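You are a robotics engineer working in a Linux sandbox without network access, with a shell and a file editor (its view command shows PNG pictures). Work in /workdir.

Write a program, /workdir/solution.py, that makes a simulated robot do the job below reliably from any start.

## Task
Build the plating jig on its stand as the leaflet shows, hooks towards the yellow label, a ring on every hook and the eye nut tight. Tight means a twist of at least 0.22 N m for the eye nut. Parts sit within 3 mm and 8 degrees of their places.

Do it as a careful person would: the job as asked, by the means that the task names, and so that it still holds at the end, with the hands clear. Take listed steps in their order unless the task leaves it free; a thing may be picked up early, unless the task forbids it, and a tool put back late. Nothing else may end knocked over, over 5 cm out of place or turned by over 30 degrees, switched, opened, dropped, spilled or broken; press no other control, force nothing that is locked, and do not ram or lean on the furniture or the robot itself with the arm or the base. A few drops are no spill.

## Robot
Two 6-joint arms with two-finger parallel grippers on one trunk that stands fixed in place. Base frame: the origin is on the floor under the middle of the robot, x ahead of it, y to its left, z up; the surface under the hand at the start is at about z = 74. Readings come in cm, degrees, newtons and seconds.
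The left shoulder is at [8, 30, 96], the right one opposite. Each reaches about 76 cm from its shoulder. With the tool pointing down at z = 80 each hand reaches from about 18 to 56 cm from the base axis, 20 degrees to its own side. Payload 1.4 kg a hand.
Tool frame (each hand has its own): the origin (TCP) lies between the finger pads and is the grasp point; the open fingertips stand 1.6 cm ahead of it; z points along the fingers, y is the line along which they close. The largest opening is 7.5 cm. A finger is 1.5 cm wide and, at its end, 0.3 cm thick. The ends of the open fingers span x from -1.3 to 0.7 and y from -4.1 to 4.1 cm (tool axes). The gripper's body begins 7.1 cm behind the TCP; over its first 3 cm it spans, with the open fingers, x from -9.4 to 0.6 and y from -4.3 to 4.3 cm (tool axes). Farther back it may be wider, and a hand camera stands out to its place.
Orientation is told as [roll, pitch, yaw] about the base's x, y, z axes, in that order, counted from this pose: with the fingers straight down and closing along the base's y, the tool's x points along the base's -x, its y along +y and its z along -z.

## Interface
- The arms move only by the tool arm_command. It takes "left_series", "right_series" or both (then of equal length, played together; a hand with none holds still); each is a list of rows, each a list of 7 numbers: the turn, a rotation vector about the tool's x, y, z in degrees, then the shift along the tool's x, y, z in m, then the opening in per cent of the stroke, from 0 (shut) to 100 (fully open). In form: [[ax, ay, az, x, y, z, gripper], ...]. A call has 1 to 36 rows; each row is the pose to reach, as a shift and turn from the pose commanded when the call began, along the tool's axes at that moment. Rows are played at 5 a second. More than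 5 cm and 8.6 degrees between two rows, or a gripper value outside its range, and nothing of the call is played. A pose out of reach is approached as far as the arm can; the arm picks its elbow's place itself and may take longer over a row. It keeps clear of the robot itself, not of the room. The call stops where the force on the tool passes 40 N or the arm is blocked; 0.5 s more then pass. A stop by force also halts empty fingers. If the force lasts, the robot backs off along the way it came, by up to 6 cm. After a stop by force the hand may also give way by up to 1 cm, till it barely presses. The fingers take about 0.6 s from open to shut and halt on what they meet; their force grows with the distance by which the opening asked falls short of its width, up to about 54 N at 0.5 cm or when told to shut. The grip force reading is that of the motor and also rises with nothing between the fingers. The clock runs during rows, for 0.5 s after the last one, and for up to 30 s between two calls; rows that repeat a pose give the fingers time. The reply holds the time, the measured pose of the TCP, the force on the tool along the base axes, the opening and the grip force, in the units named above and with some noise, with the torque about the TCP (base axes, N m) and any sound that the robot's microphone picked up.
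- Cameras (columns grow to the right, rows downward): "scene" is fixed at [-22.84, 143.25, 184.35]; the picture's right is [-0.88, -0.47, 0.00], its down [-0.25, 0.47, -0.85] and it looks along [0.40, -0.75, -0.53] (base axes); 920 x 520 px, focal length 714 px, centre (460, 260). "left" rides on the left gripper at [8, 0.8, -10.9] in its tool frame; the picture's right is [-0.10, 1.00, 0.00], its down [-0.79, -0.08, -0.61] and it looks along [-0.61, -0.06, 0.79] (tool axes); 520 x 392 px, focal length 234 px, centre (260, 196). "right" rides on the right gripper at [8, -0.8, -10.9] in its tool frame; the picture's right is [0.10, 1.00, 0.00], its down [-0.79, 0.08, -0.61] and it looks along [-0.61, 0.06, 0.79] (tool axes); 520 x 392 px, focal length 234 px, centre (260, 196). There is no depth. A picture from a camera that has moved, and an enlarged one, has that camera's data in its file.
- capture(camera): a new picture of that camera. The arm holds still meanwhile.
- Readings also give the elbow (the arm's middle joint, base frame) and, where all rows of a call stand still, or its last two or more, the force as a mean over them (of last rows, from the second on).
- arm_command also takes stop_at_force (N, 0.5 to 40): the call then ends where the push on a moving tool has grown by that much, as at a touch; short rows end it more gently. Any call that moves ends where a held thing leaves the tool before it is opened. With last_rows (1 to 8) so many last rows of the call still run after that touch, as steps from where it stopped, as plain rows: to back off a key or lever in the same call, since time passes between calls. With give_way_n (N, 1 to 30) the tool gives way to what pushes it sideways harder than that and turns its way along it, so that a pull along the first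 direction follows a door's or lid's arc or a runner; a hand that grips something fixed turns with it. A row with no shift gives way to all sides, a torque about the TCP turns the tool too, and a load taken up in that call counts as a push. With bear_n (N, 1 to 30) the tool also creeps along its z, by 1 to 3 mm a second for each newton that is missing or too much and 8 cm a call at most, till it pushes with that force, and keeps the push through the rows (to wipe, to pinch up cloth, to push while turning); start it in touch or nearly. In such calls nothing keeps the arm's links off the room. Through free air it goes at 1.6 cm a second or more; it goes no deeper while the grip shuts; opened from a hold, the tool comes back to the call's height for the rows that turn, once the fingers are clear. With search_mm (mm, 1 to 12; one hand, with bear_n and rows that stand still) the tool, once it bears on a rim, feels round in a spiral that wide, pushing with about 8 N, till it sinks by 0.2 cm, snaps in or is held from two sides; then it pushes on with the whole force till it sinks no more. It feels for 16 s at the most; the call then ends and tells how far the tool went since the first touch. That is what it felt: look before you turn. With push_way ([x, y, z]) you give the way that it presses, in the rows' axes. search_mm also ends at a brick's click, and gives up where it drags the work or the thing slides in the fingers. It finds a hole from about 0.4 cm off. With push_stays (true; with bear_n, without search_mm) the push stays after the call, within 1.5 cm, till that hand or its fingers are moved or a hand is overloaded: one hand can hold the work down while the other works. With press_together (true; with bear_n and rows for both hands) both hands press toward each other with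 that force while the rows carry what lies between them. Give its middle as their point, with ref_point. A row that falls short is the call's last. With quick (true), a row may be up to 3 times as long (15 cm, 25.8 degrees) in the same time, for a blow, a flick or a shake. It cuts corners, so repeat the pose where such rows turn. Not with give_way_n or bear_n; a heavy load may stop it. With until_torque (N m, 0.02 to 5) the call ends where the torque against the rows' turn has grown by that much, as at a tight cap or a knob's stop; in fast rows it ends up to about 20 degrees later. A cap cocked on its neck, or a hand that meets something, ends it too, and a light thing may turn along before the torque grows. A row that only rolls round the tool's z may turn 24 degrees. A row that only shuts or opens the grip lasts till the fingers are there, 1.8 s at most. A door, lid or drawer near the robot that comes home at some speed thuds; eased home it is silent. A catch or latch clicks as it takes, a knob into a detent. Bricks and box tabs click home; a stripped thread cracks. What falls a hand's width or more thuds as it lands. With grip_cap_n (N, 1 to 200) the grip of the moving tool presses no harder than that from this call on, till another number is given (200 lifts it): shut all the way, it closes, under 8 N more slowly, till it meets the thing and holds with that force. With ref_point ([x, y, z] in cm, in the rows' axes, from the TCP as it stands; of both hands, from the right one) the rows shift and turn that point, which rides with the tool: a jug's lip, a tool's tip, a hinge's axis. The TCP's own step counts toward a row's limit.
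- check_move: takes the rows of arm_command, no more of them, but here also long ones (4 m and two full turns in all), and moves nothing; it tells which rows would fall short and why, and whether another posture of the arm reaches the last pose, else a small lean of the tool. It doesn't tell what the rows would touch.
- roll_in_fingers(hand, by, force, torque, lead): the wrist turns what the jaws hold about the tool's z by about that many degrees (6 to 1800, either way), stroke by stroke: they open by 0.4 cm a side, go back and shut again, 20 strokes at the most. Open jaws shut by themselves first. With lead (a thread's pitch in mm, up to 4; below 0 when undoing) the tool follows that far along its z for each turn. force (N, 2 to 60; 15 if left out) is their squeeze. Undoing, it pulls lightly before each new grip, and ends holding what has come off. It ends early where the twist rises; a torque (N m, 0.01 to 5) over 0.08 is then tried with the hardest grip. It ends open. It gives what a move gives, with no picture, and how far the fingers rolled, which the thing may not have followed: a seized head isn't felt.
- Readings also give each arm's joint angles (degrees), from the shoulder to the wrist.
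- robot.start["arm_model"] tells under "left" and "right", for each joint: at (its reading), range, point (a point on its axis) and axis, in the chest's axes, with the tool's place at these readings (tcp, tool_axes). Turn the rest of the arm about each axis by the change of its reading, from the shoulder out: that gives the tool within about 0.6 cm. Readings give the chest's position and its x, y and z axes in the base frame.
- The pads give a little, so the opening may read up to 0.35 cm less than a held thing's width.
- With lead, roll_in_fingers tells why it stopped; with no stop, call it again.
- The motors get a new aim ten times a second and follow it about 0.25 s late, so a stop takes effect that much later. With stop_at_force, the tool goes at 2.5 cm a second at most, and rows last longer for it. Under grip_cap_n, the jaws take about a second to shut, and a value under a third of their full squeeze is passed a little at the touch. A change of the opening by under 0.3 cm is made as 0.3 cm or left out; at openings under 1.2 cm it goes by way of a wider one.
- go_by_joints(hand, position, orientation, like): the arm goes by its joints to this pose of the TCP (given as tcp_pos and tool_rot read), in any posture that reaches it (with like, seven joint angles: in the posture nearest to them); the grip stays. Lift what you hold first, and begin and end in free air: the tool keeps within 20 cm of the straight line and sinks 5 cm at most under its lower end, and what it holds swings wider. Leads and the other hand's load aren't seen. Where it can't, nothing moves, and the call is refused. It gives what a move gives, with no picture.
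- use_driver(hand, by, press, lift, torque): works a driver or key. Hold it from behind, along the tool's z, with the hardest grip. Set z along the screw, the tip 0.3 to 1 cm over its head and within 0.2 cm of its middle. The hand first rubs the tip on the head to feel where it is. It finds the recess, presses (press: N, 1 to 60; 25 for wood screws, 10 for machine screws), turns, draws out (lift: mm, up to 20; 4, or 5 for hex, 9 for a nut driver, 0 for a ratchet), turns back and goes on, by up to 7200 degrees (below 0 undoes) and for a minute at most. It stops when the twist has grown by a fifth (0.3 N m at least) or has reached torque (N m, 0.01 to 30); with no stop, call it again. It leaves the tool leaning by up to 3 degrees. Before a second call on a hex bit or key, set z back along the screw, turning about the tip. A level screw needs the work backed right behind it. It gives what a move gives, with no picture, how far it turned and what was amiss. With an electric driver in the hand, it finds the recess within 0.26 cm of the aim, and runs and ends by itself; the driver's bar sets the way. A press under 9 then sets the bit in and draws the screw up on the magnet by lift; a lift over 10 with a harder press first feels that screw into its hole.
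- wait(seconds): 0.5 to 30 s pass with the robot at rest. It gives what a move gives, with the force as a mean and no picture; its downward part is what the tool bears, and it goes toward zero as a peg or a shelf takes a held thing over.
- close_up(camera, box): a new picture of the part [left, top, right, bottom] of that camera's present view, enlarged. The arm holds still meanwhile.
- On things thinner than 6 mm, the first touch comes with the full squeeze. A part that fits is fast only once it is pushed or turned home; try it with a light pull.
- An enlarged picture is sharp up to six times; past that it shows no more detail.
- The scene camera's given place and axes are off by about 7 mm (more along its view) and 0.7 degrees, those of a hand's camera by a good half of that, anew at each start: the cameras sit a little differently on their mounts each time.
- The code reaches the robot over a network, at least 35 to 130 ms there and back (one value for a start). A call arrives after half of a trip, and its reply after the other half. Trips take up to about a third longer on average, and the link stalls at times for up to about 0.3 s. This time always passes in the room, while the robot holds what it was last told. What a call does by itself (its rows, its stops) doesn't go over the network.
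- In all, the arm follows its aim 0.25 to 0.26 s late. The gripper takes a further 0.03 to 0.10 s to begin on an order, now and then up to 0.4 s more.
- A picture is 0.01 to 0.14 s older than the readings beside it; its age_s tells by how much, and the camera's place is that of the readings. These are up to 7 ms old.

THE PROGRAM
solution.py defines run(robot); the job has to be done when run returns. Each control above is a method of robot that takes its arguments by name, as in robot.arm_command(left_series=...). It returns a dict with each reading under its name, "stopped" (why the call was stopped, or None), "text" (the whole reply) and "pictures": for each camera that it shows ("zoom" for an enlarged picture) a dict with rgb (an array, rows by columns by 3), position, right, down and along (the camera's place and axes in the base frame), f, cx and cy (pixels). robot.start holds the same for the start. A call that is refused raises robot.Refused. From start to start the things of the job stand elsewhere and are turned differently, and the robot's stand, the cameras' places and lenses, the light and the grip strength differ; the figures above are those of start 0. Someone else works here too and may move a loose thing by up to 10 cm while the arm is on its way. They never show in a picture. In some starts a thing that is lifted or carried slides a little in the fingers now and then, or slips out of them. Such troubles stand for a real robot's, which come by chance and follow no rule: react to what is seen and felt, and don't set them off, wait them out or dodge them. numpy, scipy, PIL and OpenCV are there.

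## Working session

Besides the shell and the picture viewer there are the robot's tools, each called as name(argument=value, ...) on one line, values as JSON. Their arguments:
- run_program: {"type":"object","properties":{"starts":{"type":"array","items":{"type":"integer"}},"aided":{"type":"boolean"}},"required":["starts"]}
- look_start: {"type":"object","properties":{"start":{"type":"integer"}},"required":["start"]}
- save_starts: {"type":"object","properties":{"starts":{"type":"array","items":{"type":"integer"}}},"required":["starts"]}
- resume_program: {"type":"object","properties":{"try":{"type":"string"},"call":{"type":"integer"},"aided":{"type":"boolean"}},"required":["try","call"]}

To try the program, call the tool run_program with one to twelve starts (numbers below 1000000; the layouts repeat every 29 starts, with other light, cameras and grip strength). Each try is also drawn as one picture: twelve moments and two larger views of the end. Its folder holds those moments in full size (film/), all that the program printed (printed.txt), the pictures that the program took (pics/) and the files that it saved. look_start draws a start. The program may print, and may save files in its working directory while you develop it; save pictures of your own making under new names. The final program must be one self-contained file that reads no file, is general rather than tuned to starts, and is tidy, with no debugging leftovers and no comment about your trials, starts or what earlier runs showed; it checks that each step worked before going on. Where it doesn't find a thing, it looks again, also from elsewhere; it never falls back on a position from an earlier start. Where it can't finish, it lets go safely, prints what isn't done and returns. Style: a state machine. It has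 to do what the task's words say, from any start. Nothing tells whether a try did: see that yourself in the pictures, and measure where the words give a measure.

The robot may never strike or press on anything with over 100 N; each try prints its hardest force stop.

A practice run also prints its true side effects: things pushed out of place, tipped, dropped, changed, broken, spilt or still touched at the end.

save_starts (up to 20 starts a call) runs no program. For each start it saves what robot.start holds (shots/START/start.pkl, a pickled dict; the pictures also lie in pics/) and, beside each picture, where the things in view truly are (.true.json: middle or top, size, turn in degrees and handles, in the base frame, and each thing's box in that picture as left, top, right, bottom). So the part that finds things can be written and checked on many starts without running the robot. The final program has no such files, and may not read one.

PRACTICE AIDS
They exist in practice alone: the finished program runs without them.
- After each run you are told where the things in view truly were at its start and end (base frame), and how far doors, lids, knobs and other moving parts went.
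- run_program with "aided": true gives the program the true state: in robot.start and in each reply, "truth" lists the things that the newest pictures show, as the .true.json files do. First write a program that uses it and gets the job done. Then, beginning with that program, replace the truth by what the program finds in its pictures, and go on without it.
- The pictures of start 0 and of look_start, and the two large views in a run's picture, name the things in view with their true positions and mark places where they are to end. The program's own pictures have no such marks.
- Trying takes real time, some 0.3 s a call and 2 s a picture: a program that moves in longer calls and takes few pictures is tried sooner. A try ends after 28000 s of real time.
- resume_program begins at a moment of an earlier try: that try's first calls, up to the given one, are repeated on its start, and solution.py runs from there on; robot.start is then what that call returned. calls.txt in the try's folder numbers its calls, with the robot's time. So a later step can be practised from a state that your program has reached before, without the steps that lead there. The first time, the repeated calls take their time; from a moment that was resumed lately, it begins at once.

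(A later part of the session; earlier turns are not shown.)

```bash
cd /workdir; cat src/d_hand.py
```

```text
# ---------------------------------------------------------------- moving an arm

STROKE, GAPE, LET_GO = 7.5, 2.0, 1.3
FULL_SQUEEZE, LOOSE_SQUEEZE = 200, 10
PLAY = np.array([0.2, 0.03, 0.05, 0.06, 0.08, 0.18])
SOFTNESS = np.array([0.75, 0.8, 0.75, 5.4, 5.4, 5.4])
FRICTION = np.array([0.62, 0.27, 0.56, 0.81, 0.77, 0.94])
FRICTION_PER_TORQUE = np.array([0, 0.156, 0.11, 0.62, 1.3, 0])
OWN_WEIGHTS = ((2, (0, 0, 0), 7.0), (3, (0, 0, 0), 15.0), (6, (-HAND_OFFSET, 0, -10), 5.0))
LOAD_WEIGHTS = {"bar": 1.66, "nut": 0.6}
RUN_UP = np.array([0.5, 0.7, 0.8, 0.8, 0.7, 0.8])


def pose_from_reading(position, angles):
    roll, pitch, yaw = angles
    return shift(*position) @ turn("z", yaw) @ turn("y", pitch) @ turn("x", roll) @ DOWN


def camera_from_picture(picture):
    u, _, v = np.linalg.svd(np.array([picture["right"], picture["down"], picture["along"]]).T)
    return pose(u @ v, picture["position"])


def between(A, B, spacing=1.0):
    """Poses on the straight way from A to B, A left out."""
    distance, angle = apart(A, B)
    step, count = step_of(inverse(A) @ B), int(max(distance, angle / 3) / spacing) + 1
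    return np.array([A @ nudge(step * k / count) for k in range(1, count + 1)])


class Hand:
    """One arm. Its soft joints trail their aims by sag and friction, so the aims lead by as much.

    For each joint a local bias and the friction's scale are learnt as the arm moves.
    """

    def __init__(self, robot, belief, side):
        start = robot.start
        self.robot, self.belief, self.side, self.sign = robot, belief, side, SIDES[side]
        self.origin = shift(*start["chest position"]) @ shift(6, 30 * self.sign)
        read = pose_from_reading(start[side + "_tcp_pos"], start[side + "_tool_rot"])
        self.reading = joints_for(self.sign, inverse(self.origin) @ read)[0]
        self.joints = self.goal = self.aim = self.reading
        self.heading = np.zeros(6)
        self.lag, self.lag_doubt = np.tile([0.0, 1.0], (6, 1)), np.tile(np.diag([0.15, 0.12]) ** 2, (6, 1, 1))
        camera = camera_from_picture(start["pictures"][side])
        self.mount = pose((inverse(read) @ camera)[:3, :3], (8.01, 0.784 * self.sign, -10.93))
        self.picture_shift = shift(*(read @ self.mount - camera)[:3, 3])
        self.base = Frame(belief, None, self.origin, spread(0.8, 1.0))
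        self.linkage = Linkage(belief, self.base, self.sign, self.joints)
        self.tool = Frame(belief, self.linkage, np.eye(4), self.wobble())
        self.camera = Frame(belief, self.tool, self.mount, spread(0.4, 0.5))
        self.opening = self.width = STROKE
        self.cast, self.wood_seen = np.zeros(3), 0
        self.load = self.hold = self.partner = None
        self.reply, self.adrift, self.first_picture = start, False, start["pictures"][side]

    def wobble(self):
        """Covariance of the part of the tool's pose error that changes with every move."""
        T = self.linkage.world()
        effect = np.kron(np.eye(2), T[:3, :3].T) @ self.linkage.own_effect(T[:3, 3])
        return effect @ effect.T * math.radians(0.16) ** 2 + spread(0.09, 0.15)

    def pose(self):
        return self.tool.world()

    def frames(self, joints):
        """World frames of the links and of the tool at these joint angles."""
        frames = [self.base.T @ link for link in links(self.sign, joints + self.linkage.offsets)]
        return frames[:-1] + [frames[-1] @ self.tool.T]

    def solve(self, T):
        """Joint angles that truly bring the tool to T, and the degrees by which the tool could still turn."""
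        joints, spare = joints_for(self.sign, inverse(self.base.T) @ T @ inverse(self.tool.T))
        joints = joints - self.linkage.offsets
        spare = np.minimum(spare, np.minimum(joints - USABLE[:, 0], USABLE[:, 1] - joints))
        spare[..., [3, 5]] *= np.abs(np.sin(np.radians(joints[..., [4]])))
        return joints, spare.min(-1)

    def lean_to(self, T, start):
        """Joint angles for a pose just out of reach: the tool, or its load, gets to its place but leans a little."""
        point = np.zeros(3) if self.load is None else self.load.T[:3, 3]

        def miss(joints):
            off = inverse(T) @ self.frames(joints)[-1]
            return np.r_[carry(off, point) - point, 3 * rotation_vector(off[:3, :3])]

        found = least_squares(miss, np.clip(start, *USABLE.T), bounds=USABLE.T, ftol=1e-3, max_nfev=25)
        if np.linalg.norm(found.fun[:3]) > 0.5 or np.linalg.norm(found.fun[3:]) > 3 * math.radians(15):
            raise Trouble("a pose is out of reach")
        return found.x

    def parts(self, joints=None):
        """Shapes and poses of the hand and the arm."""
        frames = self.frames(self.joints if joints is None else joints)
        return [(hand_shape(round(self.width, 1)), frames[-1])] + [(s, frames[k]) for k, s in LINK_SHAPES.items()]

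    def bulk(self):
        """Generous balls round the arm, for the other one to keep out of: centres and radii."""
        frames = self.frames(self.joints)
        groups = [(frames[-1], np.array([(0, 0, -1, 5.0), (-4.4, 0, -7, 8.0), (-4.4, 0, -16, 4.5), (8, 0, -12, 3.0)])),
                  (frames[1], np.array([(0, 0, 0, 6.0), (0, 0, 7, 5.0)]))]
        groups += [(frames[k], balls) for k, balls in ARM_BALLS.items()]
        return np.vstack([np.c_[carry(T, balls[:, :3]), balls[:, 3] + 2.0] for T, balls in groups])

    def take_pose(self, read):
        reading = joints_for(self.sign, inverse(self.origin) @ read)[0]
        moved = np.linalg.norm(reading - self.reading)
        self.joints, self.reading = np.clip(self.joints, reading - PLAY, reading + PLAY), reading
        self.linkage.read(self.joints)
        if moved > 0.25:
            self.belief.fade(self.tool, math.exp(-moved / 25) * (1 - 0.15 * min(moved / 2, 1)), self.wobble())

    def take(self, reply):
        self.reply, self.width = reply, reply[self.side + "_grip_width"]
        self.take_pose(pose_from_reading(reply[self.side + "_tcp_pos"], reply[self.side + "_tool_rot"]))

    def picture(self, box=None):
        reply = self.robot.capture(camera=self.side) if box is None else self.robot.close_up(camera=self.side, box=box)
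        picture = reply["pictures"][self.side if box is None else "zoom"]
        self.take_pose(self.picture_shift @ camera_from_picture(picture) @ inverse(self.mount))
        return View(picture, self.camera, self.cast)

    def order(self, control, **arguments):
        """Calls the robot; a stop makes the measured poses the aims of both arms. Says whether there was none."""
        try:
            reply = getattr(self.robot, control)(**arguments)
        except self.robot.Refused as refusal:
            raise Trouble(f"a move was refused: {refusal}") from refusal
        for hand in (self, self.partner):
            hand.take(reply)
            if reply["stopped"]:
                hand.lose_aim()
        return not reply["stopped"]

    def lose_aim(self):
        self.aim, self.heading, self.adrift = self.reading.copy(), np.zeros(6), True

    def play(self, aims, **options):
        """Plays joint aims as rows; says whether they all ran."""
        poses = list(links(self.sign, np.vstack([self.aim, aims]))[-1])
        rows = poses[:1]
        for T in poses[1:]:
            distance, angle = apart(rows[-1], T)
            rows += [T] if distance < 4.8 and angle < 8.2 else list(between(rows[-1], T, 2.5))
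        ran = True
        for first in range(0, len(rows) - 1, 36):
            steps = [step_of(inverse(rows[first]) @ T) for T in rows[first + 1:first + 37]]
            series = [[*np.degrees(step[3:]).tolist(), *(step[:3] / 100).tolist(), self.opening / STROKE * 100]
                      for step in steps]
            ran = self.order("arm_command", **{self.side + "_series": series}, **options)
            self.aim, fell_short = joints_for(self.sign, rows[first + len(steps)])[0], "out of reach" in self.reply["text"]
            self.adrift |= fell_short
            if not ran or fell_short and np.abs(self.aim - self.reading).max() > 3:
                self.lose_aim()
                ran = False
                break
        for hand in (self, self.partner):
            hand.check_load()
        return ran

    def anchor(self):
        """After a stop the commanded pose is known only roughly; this sets it to the present pose."""
        position, angles, joints = (self.reply[self.side + key] for key in ("_tcp_pos", "_tool_rot", "_joint angles"))
        try:
            if self.order("go_by_joints", hand=self.side, position=position, orientation=angles, like=joints):
                self.aim = joints_for(self.sign, inverse(self.origin) @ pose_from_reading(position, angles))[0]
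        except Trouble as trouble:
            print(f"anchoring the {self.side} arm: {trouble}")
        self.adrift, self.heading = False, np.zeros(6)

    def check_load(self):
        left_the_tool = f"({self.side} hand): the held thing left" in (self.reply["stopped"] or "")
        if self.load is not None and (self.width < 0.08 or left_the_tool):
            thing, self.load = self.load, None
            thing.lose(thing.world())
            self.grip(self.hold.width + LET_GO, 3)
            raise Slip(f"the {thing.kind} slipped out")

    def schedule(self, path, pace):
        """Joint goals, one a row, that start and end gently; pace 1 is about 17 cm a second."""
        path = np.vstack([np.linspace(a, b, int(np.abs(b - a).max() / 3) + 2)[:-1] for a, b in zip(path, path[1:])]
                         + [path[-1:]])
        tools = links(self.sign, path)[-1]
        spans = [max(d / 3.5, a / 6.5) for d, a in map(apart, tools, tools[1:])]
        clock = np.r_[0, np.cumsum(np.maximum(spans, np.abs(np.diff(path, axis=0)).max(1) / 7))]
        count = int(clock[-1] / pace + 2.3 * min(1.0, math.sqrt(clock[-1] / pace))) + 1
        speeds = np.minimum(np.minimum(np.arange(count) + 1, count - np.arange(count) - 0.4) / 3, 1)
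        return np.array([np.interp(np.cumsum(speeds) / speeds.sum() * clock[-1], clock, q) for q in path.T]).T

    def steer(self, goals, free=True, press=0.0, **options):
        """Plays joint goals, pressing down with so many newtons. Only free moves teach the lags."""
        weight, centre = (0.0, np.zeros(3)) if self.load is None else (
            LOAD_WEIGHTS.get(self.load.kind, 0.2), self.load.T[:3, 3])
        own, extra = (moments(self.sign, goals, each) for each in (OWN_WEIGHTS, [(6, centre, weight - press)]))
        sags, bands = SOFTNESS * (extra + 0.04 * own), FRICTION + FRICTION_PER_TORQUE * np.abs(own + extra)
        self.goal, before, keep = goals[-1], self.joints, math.exp(-np.linalg.norm(goals[-1] - self.joints) / 30)
        self.lag[:, 0] *= keep
        self.lag_doubt = self.lag_doubt * np.outer([keep, 1], [keep, 1]) + np.diag([0.15 ** 2 * (1 - keep ** 2), 1e-5])
        aims, turned_at = [], before
        for goal, sag, band in zip(goals, sags, bands):
            moving = np.abs(goal - turned_at) > 0.1
            self.heading = np.where(moving, np.sign(goal - turned_at), self.heading)
            turned_at = np.where(moving, goal, turned_at)
            aims.append(goal + sag + self.lag[:, 0] + self.heading * band * self.lag[:, 1])
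        ran = self.play(np.clip(aims + aims[-1:], LIMITS[:, 0] + 0.5, LIMITS[:, 1] - 0.5), **options)
        slid = np.minimum(np.abs(self.joints - before), np.abs(goals[-1] - goals[-5:][0]) / 0.7) > RUN_UP
        for k in np.flatnonzero(slid) if ran and free else []:
            self.learn_lag(k, np.array([1, self.heading[k] * bands[-1, k]]), self.aim[k] - self.joints[k] - sags[-1, k])
        return ran

    def learn_lag(self, joint, row, lag):
        doubt = self.lag_doubt[joint]
        gain = doubt @ row / (row @ doubt @ row + 0.18 ** 2)
        self.lag[joint] += gain * np.clip(lag - row @ self.lag[joint], -0.6, 0.6)
        doubt -= np.outer(gain, row @ doubt)

    def follow(self, path, pace=1.0, free=True, **options):
        if self.adrift:
            self.anchor()
        return self.steer(self.schedule(np.vstack([self.joints, path]), pace), free, **options)

    def path_through(self, poses):
        path, spare = self.solve(np.asarray(poses))
        for k in np.flatnonzero(spare < 0):
            path[k] = self.lean_to(poses[k], path[k - 1] if k else self.joints)
        return path

    def trace(self, poses, pace=0.5, free=True, **options):
        return self.follow(self.path_through(poses), pace, free, **options)

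    def line(self, T, pace=0.5, free=True, **options):
        return self.trace(between(self.pose(), T), pace, free, **options)

    def miss(self, T):
        return self.pose()[:3, 3] - T[:3, 3]

    def settle(self, T, away, tolerances, attempts=2):
        """While T is missed, backs off and comes again with every joint sliding, so that the lags repeat."""
        for attempt in range(attempts):
            if np.linalg.norm(self.miss(T) / tolerances) < 1 + 0.25 * attempt:
                return
            goal, back = self.path_through([T, shift(*away) @ T])
            back -= goal
            back = np.where(np.abs(back) > RUN_UP, back, np.copysign(RUN_UP, back + 0.1))
            self.steer(goal + np.array([0.7, 1, 1, 1, 0.7, 0.4, 0.15, 0, 0])[:, None] * back, free=False)
            self.lag[:, 0] += 0.7 * np.clip(goal - self.joints, -0.6, 0.6)

    def stir_round(self, T, radius, press):
        """Presses down at T while circling and wagging, so that the load finds its way in."""
        phase = np.arange(14) * math.pi / 3.5
        size = radius * np.minimum(np.arange(14) + 1, 14 - np.arange(14)).clip(0, 3) / 3
        centre = shift(*self.load.world()[:3, 3])
        wag = centre @ turn("z", 8 * size * np.sin(0.6 * phase)) @ inverse(centre)
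        poses = shift(size * np.cos(phase), size * np.sin(phase)) @ wag @ T
        self.steer(self.path_through([*poses, T]), free=False, press=press)

    def grip(self, opening, rows=2, squeeze=FULL_SQUEEZE):
        self.opening = opening
        self.play([self.aim] * rows, grip_cap_n=squeeze)
        return self.width
```

```bash
cd /workdir; cat src/f_plan.py
```

```text
# ---------------------------------------------------------------- grasps, places and plans

STAND_OFF, LIFT = 4.0, 3.0
WIDE_GAPE, NUT_PILOT = 5.4, 0.65
THREAD_LEAD, THREAD_TRAVEL = 0.16, 1120
NUT_SEAT = STUD_FOOT + WASHER_HEIGHT
Hold = namedtuple("Hold", "pose width cost lifts shallow", defaults=(True, False))
Plan = namedtuple("Plan", "hand thing grasp hold berth")
Swing = namedtuple("Swing", "hand pitch middle half flat")


def hold(point, azimuth, pitch, spot, width, cost=0.0, lifts=True, roll=0.0):
    """A grasp, in the thing's frame, that brings a spot (x, z) of the tool to the point."""
    return Hold(shift(*point) @ pointing(azimuth, pitch, roll) @ shift(-spot[0], 0, -spot[1]), width, cost, lifts)


def low_tip(pitch):
    """The spot of the fingertip that comes nearest to the table."""
    return 0.6 * np.clip(pitch / 30, -0.9, 1), 1.6


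def bar_holds():
    """By the hub from the hooks' side, to build with; by the hub otherwise, to turn; by an arm or hook, to drag."""
    holds = [hold((-0.55 * side, 0, 0.25 + 1.17 * math.sin(math.radians(pitch))), 90 - 90 * side, pitch,
                  (-0.55, 1.6), 2.8, 0.2) for side in (1, -1) for pitch in (30, 44, 47, 50, 53)]
    for azimuth in (90, -90):
        holds += [hold((0, 0, 0.3), azimuth, pitch, low_tip(pitch), 2.8) for pitch in (0, 15, 30, 45)]
        holds += [hold((0, y, 0.3), azimuth, pitch, low_tip(pitch), 1.04, 0.5, False)
                  for y in (-9.5, -6.5, 6.5, 9.5) for pitch in (15, 30, 45)]
        holds += [hold((0, math.copysign(10, -azimuth), 0.3), azimuth + skew, pitch, low_tip(pitch), 1.04, cost, False)
                  for skew, pitch, cost in ((0, 50, 1), (14, 45, 3), (-14, 45, 3), (27, 42, 5), (-27, 42, 5))]
    holds += [each._replace(pose=shift(z=HUB_HEIGHT) @ turn("x", 180) @ each.pose) for each in holds if each.lifts]
    pinches = [(-2.6, 0.05, 35, 0, 1), (-2.6, 0.05, 50, 0, 1), (-3.1, 0.25, 52, 0, 2)]
    pinches += [(-2.9, 0.3, 55, sign * roll, roll / 8) for roll in (15, 25) for sign in (1, -1)]
    return holds + [hold((x, y, z), 0, pitch, low_tip(pitch), 0.56, cost, False, roll)
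                    for y in HOOK_PLACES for x, z, pitch, roll, cost in pinches]


def nut_holds():
    """By the eye, flat or across; by the collar, for a nut that has toppled."""
    holds = [hold((0, 0, EYE_CENTRE), azimuth, pitch, (0, 0.2), width, cost)
             for azimuth, width, cost in ((90, 0.7, 0), (0, 3.4, 1.5))
             for pitch in (-45, -35, -20, 0, 12, 25, 40, 48, 54, 57)]
    return holds + [hold((0, 0, 0.9), azimuth, pitch, (0, 1.1), 2.4, 2.5)
                    for azimuth in (0, 90) for pitch in (52, 58, 64)]


def ring_holds(kind):
    """Pinches of the wire: skewed about it, leaning along it, and more or less deep between the fingers."""
    line, thickness, _ = SHAPES[kind].wire
    places = (-1.4, -0.7, 0, 0.7, 1.4) if kind == "triangle ring" else (0,)
    upright = itertools.product(places, range(-45, 46, 15), range(-60, 61, 20), (0.75, 1.0))
    skewed = itertools.product((0,), (-90, -75, -60, 60, 75, 90), (-45, -25, 0, 25, 45), (0.9, 1.35))
    holds = []
    for along, twist, lean, depth in itertools.chain(upright, skewed):
        T = (turn("x", 180) @ shift(0, along, -line[:, 2].min()) @ turn("y", twist) @ pointing(90, lean)
             @ shift(0.1, 0, -depth))
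        if hand_shape(2 * thickness + 0.35).distance(carry(inverse(T), line)).min() > thickness - 0.02:
            cost = (twist / 60) ** 2 + (lean / 110) ** 2 + 1.2 * (depth - 0.75)
            holds.append(Hold(T, 2 * thickness, cost, shallow=depth > 1.2))
    return holds


HOLDS = {
    "tube": [hold((0, 0, z), 0, pitch, (0, 0.9), 2.8, pitch < 0)
             for pitch in (-35, 0, 25, 45, 52, 58, 64) for z in (1.0, 1.5)],
    "bar": bar_holds(),
    "washer": [hold((0, 0, -WASHER_HEIGHT / 2), 0, pitch, low_tip(pitch), 2.8, abs(pitch) / 100)
               for pitch in (-30, 0, 20, 35, 42, 50, 55)],
    "nut": nut_holds(),
    **{kind: ring_holds(kind) for kind in RING_KINDS},
}


@lru_cache(maxsize=None)
def symmetries(kind):
    """Turns after which a thing looks the same."""
    if kind in RING_KINDS:
        spins, flip = turn("x", np.arange(0, 360, 120 if kind == "triangle ring" else 15)), turn("z", 180)
    elif kind in ("tube", "washer"):
        spins, flip = turn("z", np.arange(0, 360, 12)), turn("x", 180)
    else:
        return turn("z", [0, 180] if kind == "nut" else [0])
    return np.concatenate([spins, spins @ flip])


class Berth:
    """A place for a thing on an anchor (None: the table), the poses that will do there, and the way in.

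    The way is a list of moves of the goal in the anchor's frame, from the stand-off to where the hand lets go.
    A part that is lost within the catchment, along x and y, may have dropped into the berth.
    """

    catchment = (2.2, 3.5)

    def __init__(self, kind, anchor, rest, way, slack):
        self.kind, self.anchor, self.rest, self.way, self.slack = kind, anchor, rest, way, slack
        self.goals, self.costs, self.thing = rest @ symmetries(kind), 0.0, None

    def base(self):
        return np.eye(4) if self.anchor is None else self.anchor.world()

    def place(self):
        return self.base() @ self.rest


class PostBerth(Berth):
    """A place on the post, at a level above the table; entry is the rise at which the part clears the stud."""

    catchment = (10.0, 10.0)

    def __init__(self, kind, stand, level):
        self.entry = STUD_TOP - level
        way = shift(z=np.r_[self.entry + 1.8, np.linspace(self.entry, 0, int(self.entry / 5) + 2)])
        super().__init__(kind, stand, shift(z=level - SHAPES[kind].corners[0, 2]), way,
                         spread(0.05, 0.05, 0.1, 1.5, 1.5, 2.5))


class NutBerth(PostBerth):
    """Where the nut starts on the thread: so that it comes tight with its eye about edge-on to the shoulder."""

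    def __init__(self, stand, shoulder):
        super().__init__("nut", stand, STUD_TOP - NUT_PILOT)
        facing, offsets = azimuth_of(-carry(inverse(stand.world()), shoulder)), np.arange(-25, 26, 5)
        self.goals = self.rest @ turn("z", facing + THREAD_TRAVEL + 80 + np.r_[offsets, offsets + 180])
        self.costs, self.slack = np.tile(offsets / 20, 2) ** 2, spread(0.03, 0.03, 0.2, 0.7, 0.7, 15)


class HookBerth(Berth):
    """A ring's place on a hook; the ring may come in swung a little about the hook's dip.

    It is let go just above its place: the least pressure on a hook tilts the bar, which shakes as it falls back.
    """

    def __init__(self, kind, bar, place):
        line, thickness, _ = SHAPES[kind].wire
        drop, gap = (2.0, 0.55) if kind == "triangle ring" else (math.sqrt((line[0, 1] - thickness) ** 2 - 0.08), 0.3)
        way = shift([-3.3, -2.0, -1.1, 0, 0], 0, [drop + 0.72, drop + 0.72, drop + 0.68, drop + 0.1, gap])
        self.dip, swings = shift(DIP_X, place, DIP_Z), np.array([0, -7, 7, -14, 14])
        super().__init__(kind, bar, self.dip @ shift(z=-drop), way, spread(0.25, 0.1, 0.08, 4, 3, 8))
        self.goals = ((self.dip @ turn("y", swings) @ shift(z=-drop))[:, None] @ symmetries(kind)).reshape(-1, 4, 4)
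        self.costs = np.repeat((swings / 11) ** 2, len(symmetries(kind)))


def post_berths(stand, shoulder):
    """The places on the post, from the bottom up."""
    berths, level = [], PLATE_TOP
    for kind in ("tube", "bar") * 3 + ("washer",):
        berths.append(PostBerth(kind, stand, level))
        level += np.ptp(SHAPES[kind].corners[:, 2])
    return berths + [NutBerth(stand, shoulder)]


def table_berth(kind, rest, way=shift(z=[LIFT, 0.05])):
    return Berth(kind, None, rest, way, in_own_axes(ON_TABLE + LEVEL, pose(rest[:3, :3], (0, 0, 0))))


def lift_for(thing):
    """How far a thing is raised once it is gripped."""
    return {"hand": 0.0, "bar": 0.5}.get(thing.support(), LIFT)


class Planner:
    """Rates grasps by the joints' spare travel and the room round the hand; below zero means impossible.

    So that a step that failed is tried another way, a whim above zero rates the holds partly by chance, and postures
    in which an arm has failed twice are shunned.
    """

    def __init__(self, bench):
        self.bench, self.whim, self.failures = bench, 0.0, []

    def rate(self, hand, stages, costs, left_out=()):
        """Score of each candidate; a stage holds their tool poses and openings at one moment."""
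        least_spare, least_room = (3, 0.2) if hand.load is None else (1, 0.05)
        alive, spare, joints = np.flatnonzero(np.isfinite(costs)), np.full(len(costs), 25.0), []
        failures = np.reshape([angles for each, angles in self.failures if each is hand], (-1, 6))
        for tools, _ in stages:
            joints.append(np.zeros((len(costs), 6)))
            joints[-1][alive], left = hand.solve(tools[alive])
            spare[alive] = np.minimum(spare[alive], left)
            alive = alive[(spare[alive] > least_spare) & ((cdist(joints[-1][alive], failures) < 15).sum(1) < 2)]
        ease = 15 + 1.5 * np.sqrt(np.maximum(spare, 0) / 25) - costs
        alive = alive[np.argsort(-ease[alive] + RANDOM.uniform(0, 1, len(alive)))][:700]
        room = np.full(len(costs), 1.5)
        for (_, openings), angles in zip(stages, joints):
            if len(alive):
                found = self.bench.clearance(hand, angles[alive], openings[alive], left_out, alone=True)
                room[alive] = np.minimum(room[alive], found)
                alive = alive[room[alive] > least_room]
        score = np.full(len(costs), -np.inf)
        score[alive] = ease[alive] + 1.2 * np.log(room[alive])
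        return score

    def picks(self, hand, thing, T, wanted=True, dragging=False):
        """For each hold, the score of the best way to take the thing at T, and that grasp."""
        holds = HOLDS[thing.kind]
        grasps = symmetries(thing.kind) @ np.array([hold.pose for hold in holds])[:, None]
        tools = (shift(z=0.4 * thing.propped) @ T @ grasps).reshape(-1, 4, 4)
        apt = np.array([(hold.lifts or dragging) and (thing.parent is None or not hold.shallow) for hold in holds])
        costs = [hold.cost for hold in holds] + RANDOM.uniform(0, self.whim, len(holds))
        costs, widths = (np.repeat(each, grasps.shape[1])
                         for each in (np.where(apt & wanted, costs, np.inf), [hold.width for hold in holds]))
        stages = [(tools @ shift(z=-STAND_OFF * share), widths + GAPE) for share in (0, 0.5, 1)]
        stages += [(tools, widths + 0.7), (shift(z=0 if dragging else lift_for(thing)) @ tools, widths)]
        score = self.rate(hand, stages, costs, [thing]).reshape(len(holds), -1)
        return score.max(1), grasps[np.arange(len(holds)), score.argmax(1)]

    def places(self, hand, berth, holds, wanted=True, left_out=()):
        """For each hold, the score of the best way into the berth, and that goal."""
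        goals = (berth.goals @ np.array([hold.pose for hold in holds])[:, None]).reshape(-1, 4, 4)
        widths = np.repeat([hold.width for hold in holds], len(berth.goals))
        costs = np.where(wanted, np.zeros(len(holds)), np.inf)[:, None] + berth.costs + np.zeros(len(berth.goals))
        way = berth.base() @ berth.way
        last = way[-1] @ goals
        gripped = way if berth.kind in RING_KINDS else way[:-1]
        stages = [(last, widths + LET_GO)] + [(move @ goals, widths) for move in gripped[::-1]]
        stages.append((last @ shift(z=-STAND_OFF), widths + LET_GO))
        score = self.rate(hand, stages, costs.ravel(), left_out).reshape(len(holds), -1)
        return score.max(1), berth.goals[score.argmax(1)]

    def deliver(self, hand, berths):
        """The best of the berths for what a hand holds, and the goal there; None if it can reach none."""
        held = [hand.hold._replace(pose=inverse(hand.load.T))]
        options = [(*self.places(hand, berth, held), berth) for berth in berths]
        options = [(score[0], berth, goals[0]) for score, goals, berth in options if score[0] > 0]
        return max(options, key=lambda option: option[0])[1:] if options else None

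    def later_picks(self, hand, thing, T, wanted=True):
        """The scores that the holds will have once the jig stands."""
        self.bench.foreseen = [(JIG, stand.world()) for stand in self.bench.all_of("stand")]
        scores = self.picks(hand, thing, T, wanted)[0]
        self.bench.foreseen = []
        return scores

    def hemmed_in(self, thing):
        """Whether neither hand could lift the thing once the jig stands."""
        return not any(np.isfinite(self.later_picks(hand, thing, thing.world())).any() for hand in self.bench.hands)

    def clearing_plans(self, parts):
        """Plans that take a part off another on which it has fallen."""
        def overlap(lifted, other):
            balls, T = load_balls(lifted.kind), inverse(other.world()) @ shift(z=[0.8, 1.6, 2.4]) @ lifted.world()
            return max((balls[:, 3] - other.shape.distance(points)).max() for points in carry(T, balls[:, :3]))

        for upper, lower in itertools.permutations([part for part in parts if part.parent is None], 2):
            if upper.tries["moved"] < 3 and overlap(lower, upper) > max(overlap(upper, lower), 0.3):
                yield self.move(upper, lambda spot: 1)

    def ring_plans(self, rings, berths):
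        """Plans, best first and None where there is none, that take one of the rings to a hook or on its way."""
        yield self.direct(rings, berths)
        yield from (self.fetch(ring, berths[0]) for ring in rings)

    def stack_plans(self, parts, berths):
        """Plans, best first and None where there is none, that lead to a part in the first of the post's berths.

        Parts that the jig would hem in are used first, or are moved out, farthest first, before the next bar goes on.
        """
        kind, berth_for = berths[0].kind, {berth.kind: berth for berth in berths[::-1]}
        hemmed = [part for part in parts if part.kind in berth_for and part.tries["moved"] < 5 and self.hemmed_in(part)]
        first = self.direct([part for part in hemmed if part.kind == kind], berths[:1])
        for part in hemmed[::-1] if kind == "bar" else []:
            if first is None or part is not first.thing:
                yield self.relay(part, berth_for[part.kind]) or self.bring_near(part)
        yield first
        parts = [part for part in parts if part.kind == kind]
        yield self.direct(parts, berths[:1])
        yield from (self.relay(part, berths[0]) for part in parts)
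        yield from (self.bring_near(part) for part in parts)

    def direct(self, things, berths):
        """A plan that takes one of the things to one of the berths and leaves good plans for the other berths."""
        holds = HOLDS[berths[0].kind]
        scores, plans = np.full((len(berths), max(len(things), len(berths))), -100.0), {}
        for hand in self.bench.hands if things else []:
            picks = [self.picks(hand, thing, thing.world()) for thing in things]
            wanted = np.any([np.isfinite(score) for score, _ in picks], 0)
            for row, berth in enumerate(berths if wanted.any() else []):
                placing = self.places(hand, berth, holds, wanted, things if len(things) == 1 else ())[0]
                for column, (picking, grasps) in enumerate(picks):
                    best = np.argmax(picking + placing)
                    if picking[best] + placing[best] > scores[row, column]:
                        scores[row, column] = picking[best] + placing[best]
                        plans[row, column] = Plan(hand, things[column], grasps[best], holds[best], berth)
        pairs = [pair for pair in zip(*linear_sum_assignment(-scores)) if pair in plans]
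        return plans[max(pairs, key=scores.__getitem__)] if pairs else None

    def fetch(self, thing, berth):
        """A plan that takes the thing with the best hold there is, whether or not that suits the berth."""
        options = [(*self.picks(hand, thing, thing.world()), hand) for hand in self.bench.hands]
        score, grasps, hand = max(options, key=lambda option: option[0].max())
        best = score.argmax()
        return Plan(hand, thing, grasps[best], HOLDS[thing.kind][best], berth) if score[best] > 0 else None

    def handover(self, giver, berths):
        """Joint angles at which a hand best holds out its ring, and the plan of the hand that takes it."""
        bench, ring, taker = self.bench, giver.load, giver.partner
        holds = HOLDS[ring.kind]
        ends = np.array([self.places(taker, berth, holds, left_out=[ring])[0] for berth in berths])
        lows, highs = (32, -10, TABLE + 12, -30, 20, -100), (48, 10, TABLE + 30, 100, 100, 100)
        x, y, z, inward, pitch, roll = RANDOM.uniform(lows, highs, (600, 6)).T
        joints, spare = giver.solve(shift(x, y, z) @ pointing(-giver.sign * inward, pitch, roll))
        joints = joints[spare > 12]
        joints, options = joints[bench.clearance(giver, joints, loaded=True, alone=True) > 2.5], []
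        for count, angles in enumerate(joints[:40]):
            bench.giver = giver.parts(angles) + [(CAMERA, giver.frames(angles)[-1])]
            onward = ends.max(0) if count < 25 and np.isfinite(ends).any() else np.zeros(len(holds))
            picking, grasps = self.picks(taker, ring, giver.frames(angles)[-1] @ ring.T, np.isfinite(onward))
            best = np.argmax(picking + onward)
            plan = Plan(taker, ring, grasps[best], holds[best], berths[ends[:, best].argmax()])
            options += [(picking[best] + onward[best], angles, plan)] if picking[best] > 0 else []
            if len(options) >= 6:
                break
        bench.giver = []
        return max(options, key=lambda option: option[0])[1:] if options else None

    def swing(self, nut, flat):
        """The best way to swing a hand round the nut's eye, or None.

        A wide swing allows a quarter turn from any start; a flat one is short and begins flat on the eye.
        """
        eye, half, options = carry(nut.world(), (0, 0, EYE_CENTRE)), 20 if flat else 50, []
        for hand in self.bench.hands:
            middles = (azimuth_of(nut.world()[:, 0]) + np.array([95, -85]) - half if flat else
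                       azimuth_of(eye - hand.origin[:3, 3]) + np.arange(-20, 21, 10))
            pitches, middles = (grid.ravel() for grid in np.meshgrid(np.arange(25, 86, 5), middles))
            tools = [shift(*eye) @ pointing(middles + aside, pitches) for aside in (half, 0, -half)]
            stages = [(T, np.full(len(T), WIDE_GAPE)) for T in tools + [tools[0] @ shift(z=-STAND_OFF)] * flat]
            score = self.rate(hand, stages, np.abs(pitches - 55) / 50, [nut])
            options += [(score.max(), Swing(hand, pitches[score.argmax()], middles[score.argmax()], half, flat))]
        score, swing = max(options, key=lambda option: option[0])
        return swing if score > 0 else None

    def free_spots(self, thing, count, rest=None):
        """Resting poses with room round them, on the part of the table where the parts were seen.

        A bar that lies upside down can be turned only as far as on to its back.
        """
        overturned = thing.kind == "bar" and thing.world()[2, 2] < -0.5
        rest = resting(thing.kind, overturned)[-1] if rest is None else rest
        balls, edges = load_balls(thing.kind), self.bench.edges
        places = RANDOM.uniform([25, -35, -180], [65, 65, 180], (60 * count, 3))
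        places = places[np.argsort(np.linalg.norm(places[:, :2] - thing.world()[:2, 3], axis=1)
                                   * RANDOM.uniform(0.3, 1, len(places)))]
        spots = shift(*places[:, :2].T, TABLE) @ turn("z", places[:, 2]) @ rest
        points = carry(spots, balls[:, :3])
        room = 4 - (points[..., :2] @ edges[:, :2].T + edges[:, 2]).max(2)
        for shape, T in self.bench.solids(thing):
            room = np.minimum(room, shape.distance(carry(inverse(T), points).reshape(-1, 3)).reshape(room.shape))
        return spots[(room - balls[:, 3]).min(1) > 3.0][:count]

    def aside(self, hand):
        """A berth on the table for what a hand holds: in its resting pose if that can be, else as it is held."""
        thing, balls = hand.load, load_balls(hand.load.kind)
        tilted = pose(thing.world()[:3, :3], (0, 0, 0))
        as_held = shift(z=(balls[:, 3] - carry(tilted, balls[:, :3])[:, 2]).max()) @ tilted
        for rest in (None, as_held):
            for spot in self.free_spots(thing, 60, rest):
                berth = table_berth(thing.kind, spot)
                if self.deliver(hand, [berth]):
                    return berth
        return None

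    def relay(self, thing, berth):
        """A plan that sets the thing down where a hand can then take it to the berth."""
        hands = self.bench.hands
        ends = [self.places(hand, berth, HOLDS[thing.kind], left_out=[thing])[0] for hand in hands]
        return self.move(thing, lambda spot: max((self.later_picks(hand, thing, spot, np.isfinite(end)) + end).max()
                                                 for hand, end in zip(hands, ends)))

    def bring_near(self, thing):
        """A plan that sets the thing down where clearly more holds reach it, or else drags it nearer."""
        def holds_at(T):
            return sum(np.isfinite(self.later_picks(hand, thing, T)).sum() for hand in self.bench.hands)

        needed = holds_at(thing.world()) + 2
        return self.move(thing, lambda spot: holds_at(spot) - needed) or self.drag(thing)

    def move(self, thing, worth):
        """A plan that sets the thing down on a free spot whose worth is above zero."""
        holds, hands, options = HOLDS[thing.kind], self.bench.hands, []
        picks = [self.picks(hand, thing, thing.world()) for hand in hands]
        for spot in self.free_spots(thing, 150) if np.isfinite([score for score, _ in picks]).any() else []:
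            onward, stop = worth(spot), table_berth(thing.kind, spot)
            for hand, (picking, grasps) in zip(hands, picks) if onward > 0 else []:
                total = picking + self.places(hand, stop, holds, np.isfinite(picking), [thing])[0]
                best = total.argmax()
                if total[best] > 0:
                    options.append((onward + total[best], Plan(hand, thing, grasps[best], holds[best], stop)))
            if len(options) >= 6:
                break
        return max(options, key=lambda option: option[0])[1] if options else None

    def drag(self, thing):
        """A plan that pulls a far thing along the table towards the robot."""
        holds, T, balls = HOLDS[thing.kind], thing.world(), load_balls(thing.kind)
        for length, aside, hand in itertools.product((12, 7, 4), (0, 25, -25, 50, -50), self.bench.hands):
            picking, grasps = self.picks(hand, thing, T, dragging=True)
            pull = length * turn("z", azimuth_of(hand.origin[:3, 3] - T[:3, 3]) + aside)[:3, 0]
            stop = table_berth(thing.kind, shift(*pull) @ T, shift(*np.outer(-pull, [0.6, 0.3, 0])))
            swept = carry(stop.way @ stop.rest, balls[:, :3]).reshape(-1, 3)
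            if min(shape.distance(carry(inverse(place), swept)).min() for shape, place in self.bench.solids(thing)) > 2:
                total = picking + self.places(hand, stop, holds, np.isfinite(picking), [thing])[0]
                if total.max() > 0:
                    return Plan(hand, thing, grasps[total.argmax()], holds[total.argmax()]._replace(lifts=False), stop)
        return None
```

```bash
cd /workdir; sed -n 1,350p src/g_job.py
```

```text
# ---------------------------------------------------------------- the job

FIRST_LOOKOUTS = ((52, 15), (52, 45), (52, -10))
LOOKOUTS = ((-17, 5), (-15, 35), (8, 33), (0, 0), (-15, -26), (2, -28), (10, -10), (-22, -8), (12, 14), (-5, 20))
AROUND = ((0, 0), (-10, 0), (0, 14), (0, -14), (10, 0))
IN_GRIP = spread(0.12, 0.03, 0.12, 1.0, 2.0, 1.0)
RING_IN_GRIP = spread(0.15, 0.04, 0.15, 5.0, 4.0, 3.0)
SLIDING = spread(0.4, 0.05, 0.4, 5.0, 10.0, 4.0)
DROPPED_IN_SLOT = spread(0.15, 1.2, 0.04, 2.0, 5.0, 1.0)
ASKEW = 6.5
FIRM_TWIST, ENOUGH_TWIST, FULL_TWIST = 0.15, 0.3, 0.35
PATIENCE, MOST_STEPS = 9, 800


def slant(ring):
    """Degrees by which a hanging ring is turned from its place; a round one may be spun at will."""
    return math.degrees(np.linalg.norm(rotation_vector(ring.T[:3, :3]) * [ring.kind == "triangle ring", 1, 1]))


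class Builder:
    """The state machine: each state does its step, checks it and returns the next state."""

    def __init__(self, robot):
        self.bench = Bench(robot)
        self.planner = Planner(self.bench)
        self.berths, self.given_up, self.to_review, self.inspected = [], [], [], False
        self.plan, self.goal, self.escape = None, None, []
        self.troubles = self.searches = 0
        self.swing, self.wound, self.undoing, self.firm, self.idle_twists = None, 0.0, False, False, [0.1]

    def run(self):
        state = self.survey
        for _ in range(MOST_STEPS):
            try:
                state = state()
            except (Trouble, ArithmeticError, LookupError, ValueError) as trouble:
                print(f"{state.__name__}: {trouble}")
                self.troubles += 1
                self.planner.failures += [] if self.plan is None else [(self.plan.hand, self.plan.hand.goal)]
                state = self.recover if self.troubles < 2 * PATIENCE else None
            if state is None:
                break
        self.finish()

    # ------------------------------------------------------------ finding

    def near_stand(self, offset):
        return self.bench.all_of("stand")[0].world()[:2, 3] + offset

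    def scan_spot(self, spot, fallen):
        """Scans a part of the table with a hand that can see it."""
        bench, (x, y) = self.bench, spot
        points = block((x - 4, x + 4), (y - 4, y + 4), (TABLE + 1,))
        for hand in bench.nearer_first(y):
            bench.park(hand.partner)
            if bench.go_and_see(hand, points, (28, 40) if fallen else (38, 52), (40, 75) if x > 45 else (58, 80),
                                left_out=bench.things, alone=True):
                bench.scan(hand, points, fallen)
                return

    def survey(self):
        bench = self.bench
        for hand in bench.hands:
            if hand.pose()[2, 3] < TABLE + 20:
                hand.line(shift(-8, 0, 14) @ hand.pose(), 1.0)
                bench.park(hand)
        for spot in FIRST_LOOKOUTS * 3:
            if not bench.all_of("stand"):
                self.scan_spot(spot + 2 * RANDOM.normal(size=2), False)
        for count, offset in enumerate(LOOKOUTS * 3 * len(bench.all_of("stand"))):
            if count < 5 or bench.missing():
                self.scan_spot(self.near_stand(offset) + RANDOM.normal(size=2) * count / 8, False)
        return self.begin if bench.all_of("stand") and bench.all_of("leaflet") else None

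    def begin(self):
        corners = np.vstack([carry(T, shape.corners) for shape, T in self.bench.solids()])
        self.bench.surveyed, self.bench.edges = True, ConvexHull(corners[:, :2]).equations
        stand = self.bench.all_of("stand")[0]
        nearer = min(self.bench.hands, key=lambda hand: apart(hand.origin, stand.world())[0])
        self.berths = post_berths(stand, nearer.origin[:3, 3])
        return self.choose

    def seek(self, thing):
        """Looks at a thing from up to three sides, with empty hands; says whether it is where it should be."""
        bench = self.bench
        for elevations, aside in (((12, 42), 0), ((40, 70), 25), ((20, 55), -25)):
            points = thing.corners()
            for hand in bench.nearer_first(points[0, 1]):
                azimuths = azimuth_of(points[0] - hand.origin[:3, 3]) / 2 + aside + np.array([-25, 25])
                if bench.go_and_see(hand, points, (22, 36), elevations, azimuths, [thing.parent, thing], alone=True):
                    if bench.look_at(hand, thing):
                        return True
                    break
        return False

    def dropped_in(self, thing):
        """Looks whether a lost part has dropped into a berth, or a slot of the rack, right below it."""
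        slots = [Berth(kind, rack, slot, None, DROPPED_IN_SLOT)
                 for kind, slot in RING_SLOTS for rack in self.bench.all_of("rack")]
        last_seen = thing.world()
        for berth in self.next_berths() + slots:
            if berth.kind == thing.kind and np.all(np.abs(berth.place() - last_seen)[:2, 3] < berth.catchment):
                thing.put(berth.anchor, berth.rest, berth.slack)
                if self.seek(thing):
                    if berth not in slots:
                        self.fill(berth, thing)
                    return
        thing.lose(last_seen)

    def search(self):
        """Looks for parts that have moved or fallen: where they were last, round there, then all over the table."""
        bench = self.bench
        self.searches += 1
        lost = [thing for thing in bench.things if thing.lost and not thing.sought]
        for thing in lost:
            self.dropped_in(thing)
            thing.sought = True
        kinds = {thing.kind for thing in lost} or set(bench.missing())
        spots = [thing.world()[:2, 3] + offset for thing in lost for offset in AROUND]
        for spot in spots + [self.near_stand(offset) for offset in LOOKOUTS]:
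            if kinds.intersection(bench.missing()):
                self.scan_spot(spot + self.searches * RANDOM.normal(size=2), True)
        for berth in self.berths:
            if berth.thing is not None and berth.thing.lost and berth.kind not in bench.missing():
                berth.thing = None
        return self.choose

    # ------------------------------------------------------------ choosing

    def empty_berths(self):
        return [berth for berth in self.berths if berth.thing is None and berth not in self.given_up]

    def next_berths(self):
        """The empty berths of the leaflet's next step."""
        empty = self.empty_berths()
        return [berth for berth in empty if berth is empty[0] or berth.kind == empty[0].kind in RING_KINDS]

    def loose(self, *kinds):
        """The parts of these kinds that are still to be used, nearest first."""
        placed = [berth.thing for berth in self.berths]
        parts = [thing for kind in kinds for thing in self.bench.all_of(kind)
                 if thing not in placed and not thing.tries["given up"]]
        return sorted(parts, key=lambda thing: thing.world()[0, 3])

    def choose(self):
        berths = self.next_berths()
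        if any(thing.lost and not thing.sought for thing in self.bench.things):
            return self.search
        if self.to_review and not any(berth.kind in RING_KINDS for berth in berths):
            return self.review
        if not berths:
            return None if self.inspected else self.inspect
        things = self.loose(berths[0].kind)
        if not things and self.searches < 2:
            return self.search
        if self.troubles >= PATIENCE:
            return self.give_up
        if things and things[0].kind == "nut" and things[0].support() == "stand":
            return self.face_nut
        self.planner.whim = np.clip(0.5 * (self.troubles - 1), 0, 2)
        plans = (self.planner.ring_plans(things, berths) if berths[0].kind in RING_KINDS else
                 self.planner.stack_plans(self.loose(*STACK_KINDS), self.empty_berths()))
        clearing = self.planner.clearing_plans(self.loose(*STACK_KINDS, *RING_KINDS))
        self.plan = next(filter(None, itertools.chain(clearing, plans)), None)
        return self.rethink if self.plan is None else self.reach

    def rethink(self):
        """No plan was found; postures that have failed get another chance."""
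        self.troubles += 1 if self.planner.failures else PATIENCE // 3
        self.planner.failures = []
        return self.choose

    def give_up(self):
        """Goes on without one ring; without a part of the stack nothing more can be built."""
        berths = self.next_berths()
        self.given_up += berths[:1] if berths[0].kind in RING_KINDS else self.berths
        if self.plan is not None and self.plan.thing.kind == berths[0].kind:
            self.plan.thing.tries["given up"] += 1
        self.troubles = 0
        return self.choose

    # ------------------------------------------------------------ picking

    def reach(self):
        """Brings the open hand before the part and looks whether that is still as planned."""
        bench, (hand, thing, grasp, hold, _) = self.bench, self.plan
        hand.opening, planned = hold.width + GAPE, thing.world() @ grasp
        bench.make_room(hand, planned @ shift(z=[-STAND_OFF, 0]))
        bench.travel(hand, planned @ shift(z=-STAND_OFF))
        thing.stir(0.3)
        if not bench.look_at(hand, thing):
            if thing.support() == "table" or thing.support() != "hand" and not self.seek(thing):
                thing.lose(thing.world())
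            raise Trouble(f"the {thing.kind} does not show before the hand")
        distance, angle = apart(planned, thing.world() @ grasp)
        if distance > 1.2 or angle > 12:
            raise Trouble(f"the {thing.kind} is not as it was seen")
        return self.grasp

    def grasp(self):
        hand, thing, grasp, hold, _ = self.plan
        self.escape = [hand.pose()]
        hand.line(thing.world() @ grasp @ shift(z=-1.5), 0.4)
        self.bench.look_at(hand, thing)
        T = shift(z=-0.12 * min(thing.tries["missed"], 2) * (thing.support() == "table")) @ thing.world() @ grasp
        hand.line(T, 0.2, free=False)
        back = unit(-T[:3, 2] + [0, 0, 0.5 * (thing.support() == "table")])
        hand.settle(T, 1.2 * back, np.array([0.2, 0.2, 0.2]))
        if np.linalg.norm(hand.miss(T)) > 0.6:
            hand.adrift = True
            raise Trouble(f"the fingers did not get round the {thing.kind}")
        error = step_of(inverse(hand.pose()) @ thing.world() @ grasp)
        if not max(hold.width - 0.5, 0.1) < hand.grip(0, 4) < hold.width + 0.4:
            thing.tries["missed"] += hand.width < hold.width
            raise Trouble(f"the {thing.kind} is not between the fingers")
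        thing.tries["missed"] = 0
        held, support = nudge(error * [1, 0, 1, 0, 1, 0]) @ inverse(grasp), thing.support()
        thing.put(hand.tool, held, in_own_axes(RING_IN_GRIP if thing.kind in RING_KINDS else IN_GRIP, held),
                  in_own_axes(SLIDING, held))
        hand.load, hand.hold, self.escape = thing, hold, []
        if support == "hand":
            return self.part_hands
        if not hold.lifts:
            return self.pull
        return self.unhook if support == "bar" else self.lift

    def lift(self):
        """Raises the part. A ring that binds in its slot is held loosely and wagged, or else left there."""
        hand, thing = self.plan.hand, self.plan.thing
        start = hand.pose()
        T = shift(z=LIFT) @ start
        hand.line(T, 0.3, free=False)
        if hand.miss(T)[2] < -LIFT / 2:
            hand.grip(0, 2, LOOSE_SQUEEZE)
            hand.stir_round(T, 0.35, 0.0)
            hand.grip(0, 3)
            thing.stir(0.7)
        if hand.miss(T)[2] < -LIFT / 2:
            hand.line(start, 0.2, free=False)
            hand.load, self.escape = None, [start @ shift(z=-STAND_OFF)]
            thing.lose(thing.world())
            raise Trouble(f"the {thing.kind} does not come up")
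        self.bench.look(hand, [thing])
        return self.bring

    def pull(self):
        self.goal = self.plan.berth.rest
        self.plan.hand.line(self.way_in()[-1], 0.25, free=False)
        return self.release

    def offer(self):
        """Holds a ring out for the other hand, which takes it in a way that suits a hook."""
        bench, (giver, ring, *_) = self.bench, self.plan
        ring.tries["offered"] += 1
        self.troubles += ring.tries["offered"] > 2
        found = self.planner.handover(giver, self.next_berths()) if ring.tries["offered"] % 5 else None
        if found is None:
            return self.put_aside
        joints, plan = found
        bench.park(plan.hand)
        bench.travel(giver, giver.frames(joints)[-1])
        held, (azimuth, elevation) = ring.T, bearing(ring.world()[:3, 0] * np.sign(ring.world()[1, 0] * giver.sign))
        if bench.go_and_see(plan.hand, ring.corners(), (20, 34), elevation + np.array([-35, 35]),
                            azimuth + np.array([-40, 40]), [ring]):
            ring.stir(0.5)
            bench.look(plan.hand, [ring])
        bench.look(giver, [ring])
        if apart(held, ring.T)[0] > 0.6:
            return self.offer
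        self.plan, bench.giver = plan, giver.parts() + [(CAMERA, giver.pose())]
        return self.reach

    def part_hands(self):
        taker, giver = self.plan.hand, self.plan.hand.partner
        giver.load, self.bench.giver = None, []
        giver.grip(giver.hold.width + LET_GO, 3)
        giver.line(giver.pose() @ shift(z=-2 * STAND_OFF), 0.3)
        self.bench.park(giver)
        self.bench.look(taker, [taker.load])
        return self.bring

    # ------------------------------------------------------------ placing

    def way_in(self):
        """The tool's poses on the way into the berth, by the newest beliefs."""
        return self.plan.berth.base() @ self.plan.berth.way @ self.goal @ inverse(self.plan.thing.T)

    def bring(self):
        """Carries the part to where the way into a berth begins."""
        hand, thing, _, _, berth = self.plan
        berths = [each for each in self.next_berths() if each.kind == thing.kind and self.troubles < PATIENCE]
        found = self.planner.deliver(hand, [berth] if berth.anchor is None else berths)
        if found is None:
            return self.offer if thing.kind in RING_KINDS and berths else self.put_aside
        berth, self.goal = found
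        self.plan = self.plan._replace(berth=berth)
        self.bench.make_room(hand, self.way_in()[:1])
        self.bench.travel(hand, self.way_in()[0])
        if berth.anchor is None:
            return self.set_down
        return self.hang if thing.kind in RING_KINDS else self.thread

    def watchers(self, points, azimuths, elevations, leeway):
        """The free hand, if it can be brought to see the points, if need be with some leeway, and the working one."""
        hand, thing, _, _, berth = self.plan
        other, left_out = hand.partner, [berth.anchor, thing]
        placed = any(self.bench.go_and_see(other, points, (22, 36 + wider / 3), elevations + wider * np.array([-0.3, 0.6]),
                                           azimuths + wider * np.array([-1, 1]), left_out) for wider in (0, leeway))
        return [other, hand] if placed else [hand]

    def watch_stud(self):
        """Looks at the part over the stud; says whether it showed, and the stud or the washer on it."""
        hand, thing, _, _, berth = self.plan
        azimuths = np.sort(azimuth_of(hand.pose()[:, 2]) + hand.sign * np.array([50, 105]))
        points = carry(berth.base(), block((-0.7, 0.7), (-0.7, 0.7), (STUD_TOP - 2.5, STUD_TOP + 3)))
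        washers = [each.thing for each in self.berths if each.kind == "washer" and each.thing is not None]
        seen = np.array([self.bench.look(each, [berth.anchor, *washers, thing], points)
                         for each in self.watchers(points, azimuths, (8, 35), 25)[::-1]], bool)
        return seen[:, :-1].any() and seen[:, -1].any()

    def thread(self):
        """Brings the part over the stud, then lowers it down the post."""
        hand, thing, _, _, berth = self.plan
        berth.anchor.stir(0.2)
        thing.stir(0.15)
        if not self.watch_stud():
            raise Trouble(f"the {thing.kind} does not show over the stud")
        tolerance = {"tube": 0.25, "bar": 0.15}.get(thing.kind, 0.08)
        for _ in range(3):
            T = self.on_post(berth.entry + 0.6)
            hand.line(T, 0.15)
            hand.settle(T, (0, 0, 1.2), np.array([tolerance, tolerance, 0.45]))
            self.watch_stud()
            if np.linalg.norm(hand.miss(self.on_post(0))[:2]) < 1.5 * tolerance:
                break
        self.escape = [self.way_in()[0]]
        if thing.kind == "nut":
            berth.rest, self.wound, self.undoing, self.firm = self.goal, 0.0, False, False
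            self.lower(-0.25, 0.08, 0.5)
            return self.release
        self.lower(berth.entry - 1.0, 0.08, 0.6)
        return self.slide

    def slide(self):
        """Takes the part past the post's shoulder and down to its berth."""
        hand, berth = self.plan.hand, self.plan.berth
        self.bench.make_room(hand, self.way_in())
        stages = [(berth.entry - 3.4, 0.12, 0.7)] * int(berth.entry > 3.5)
```

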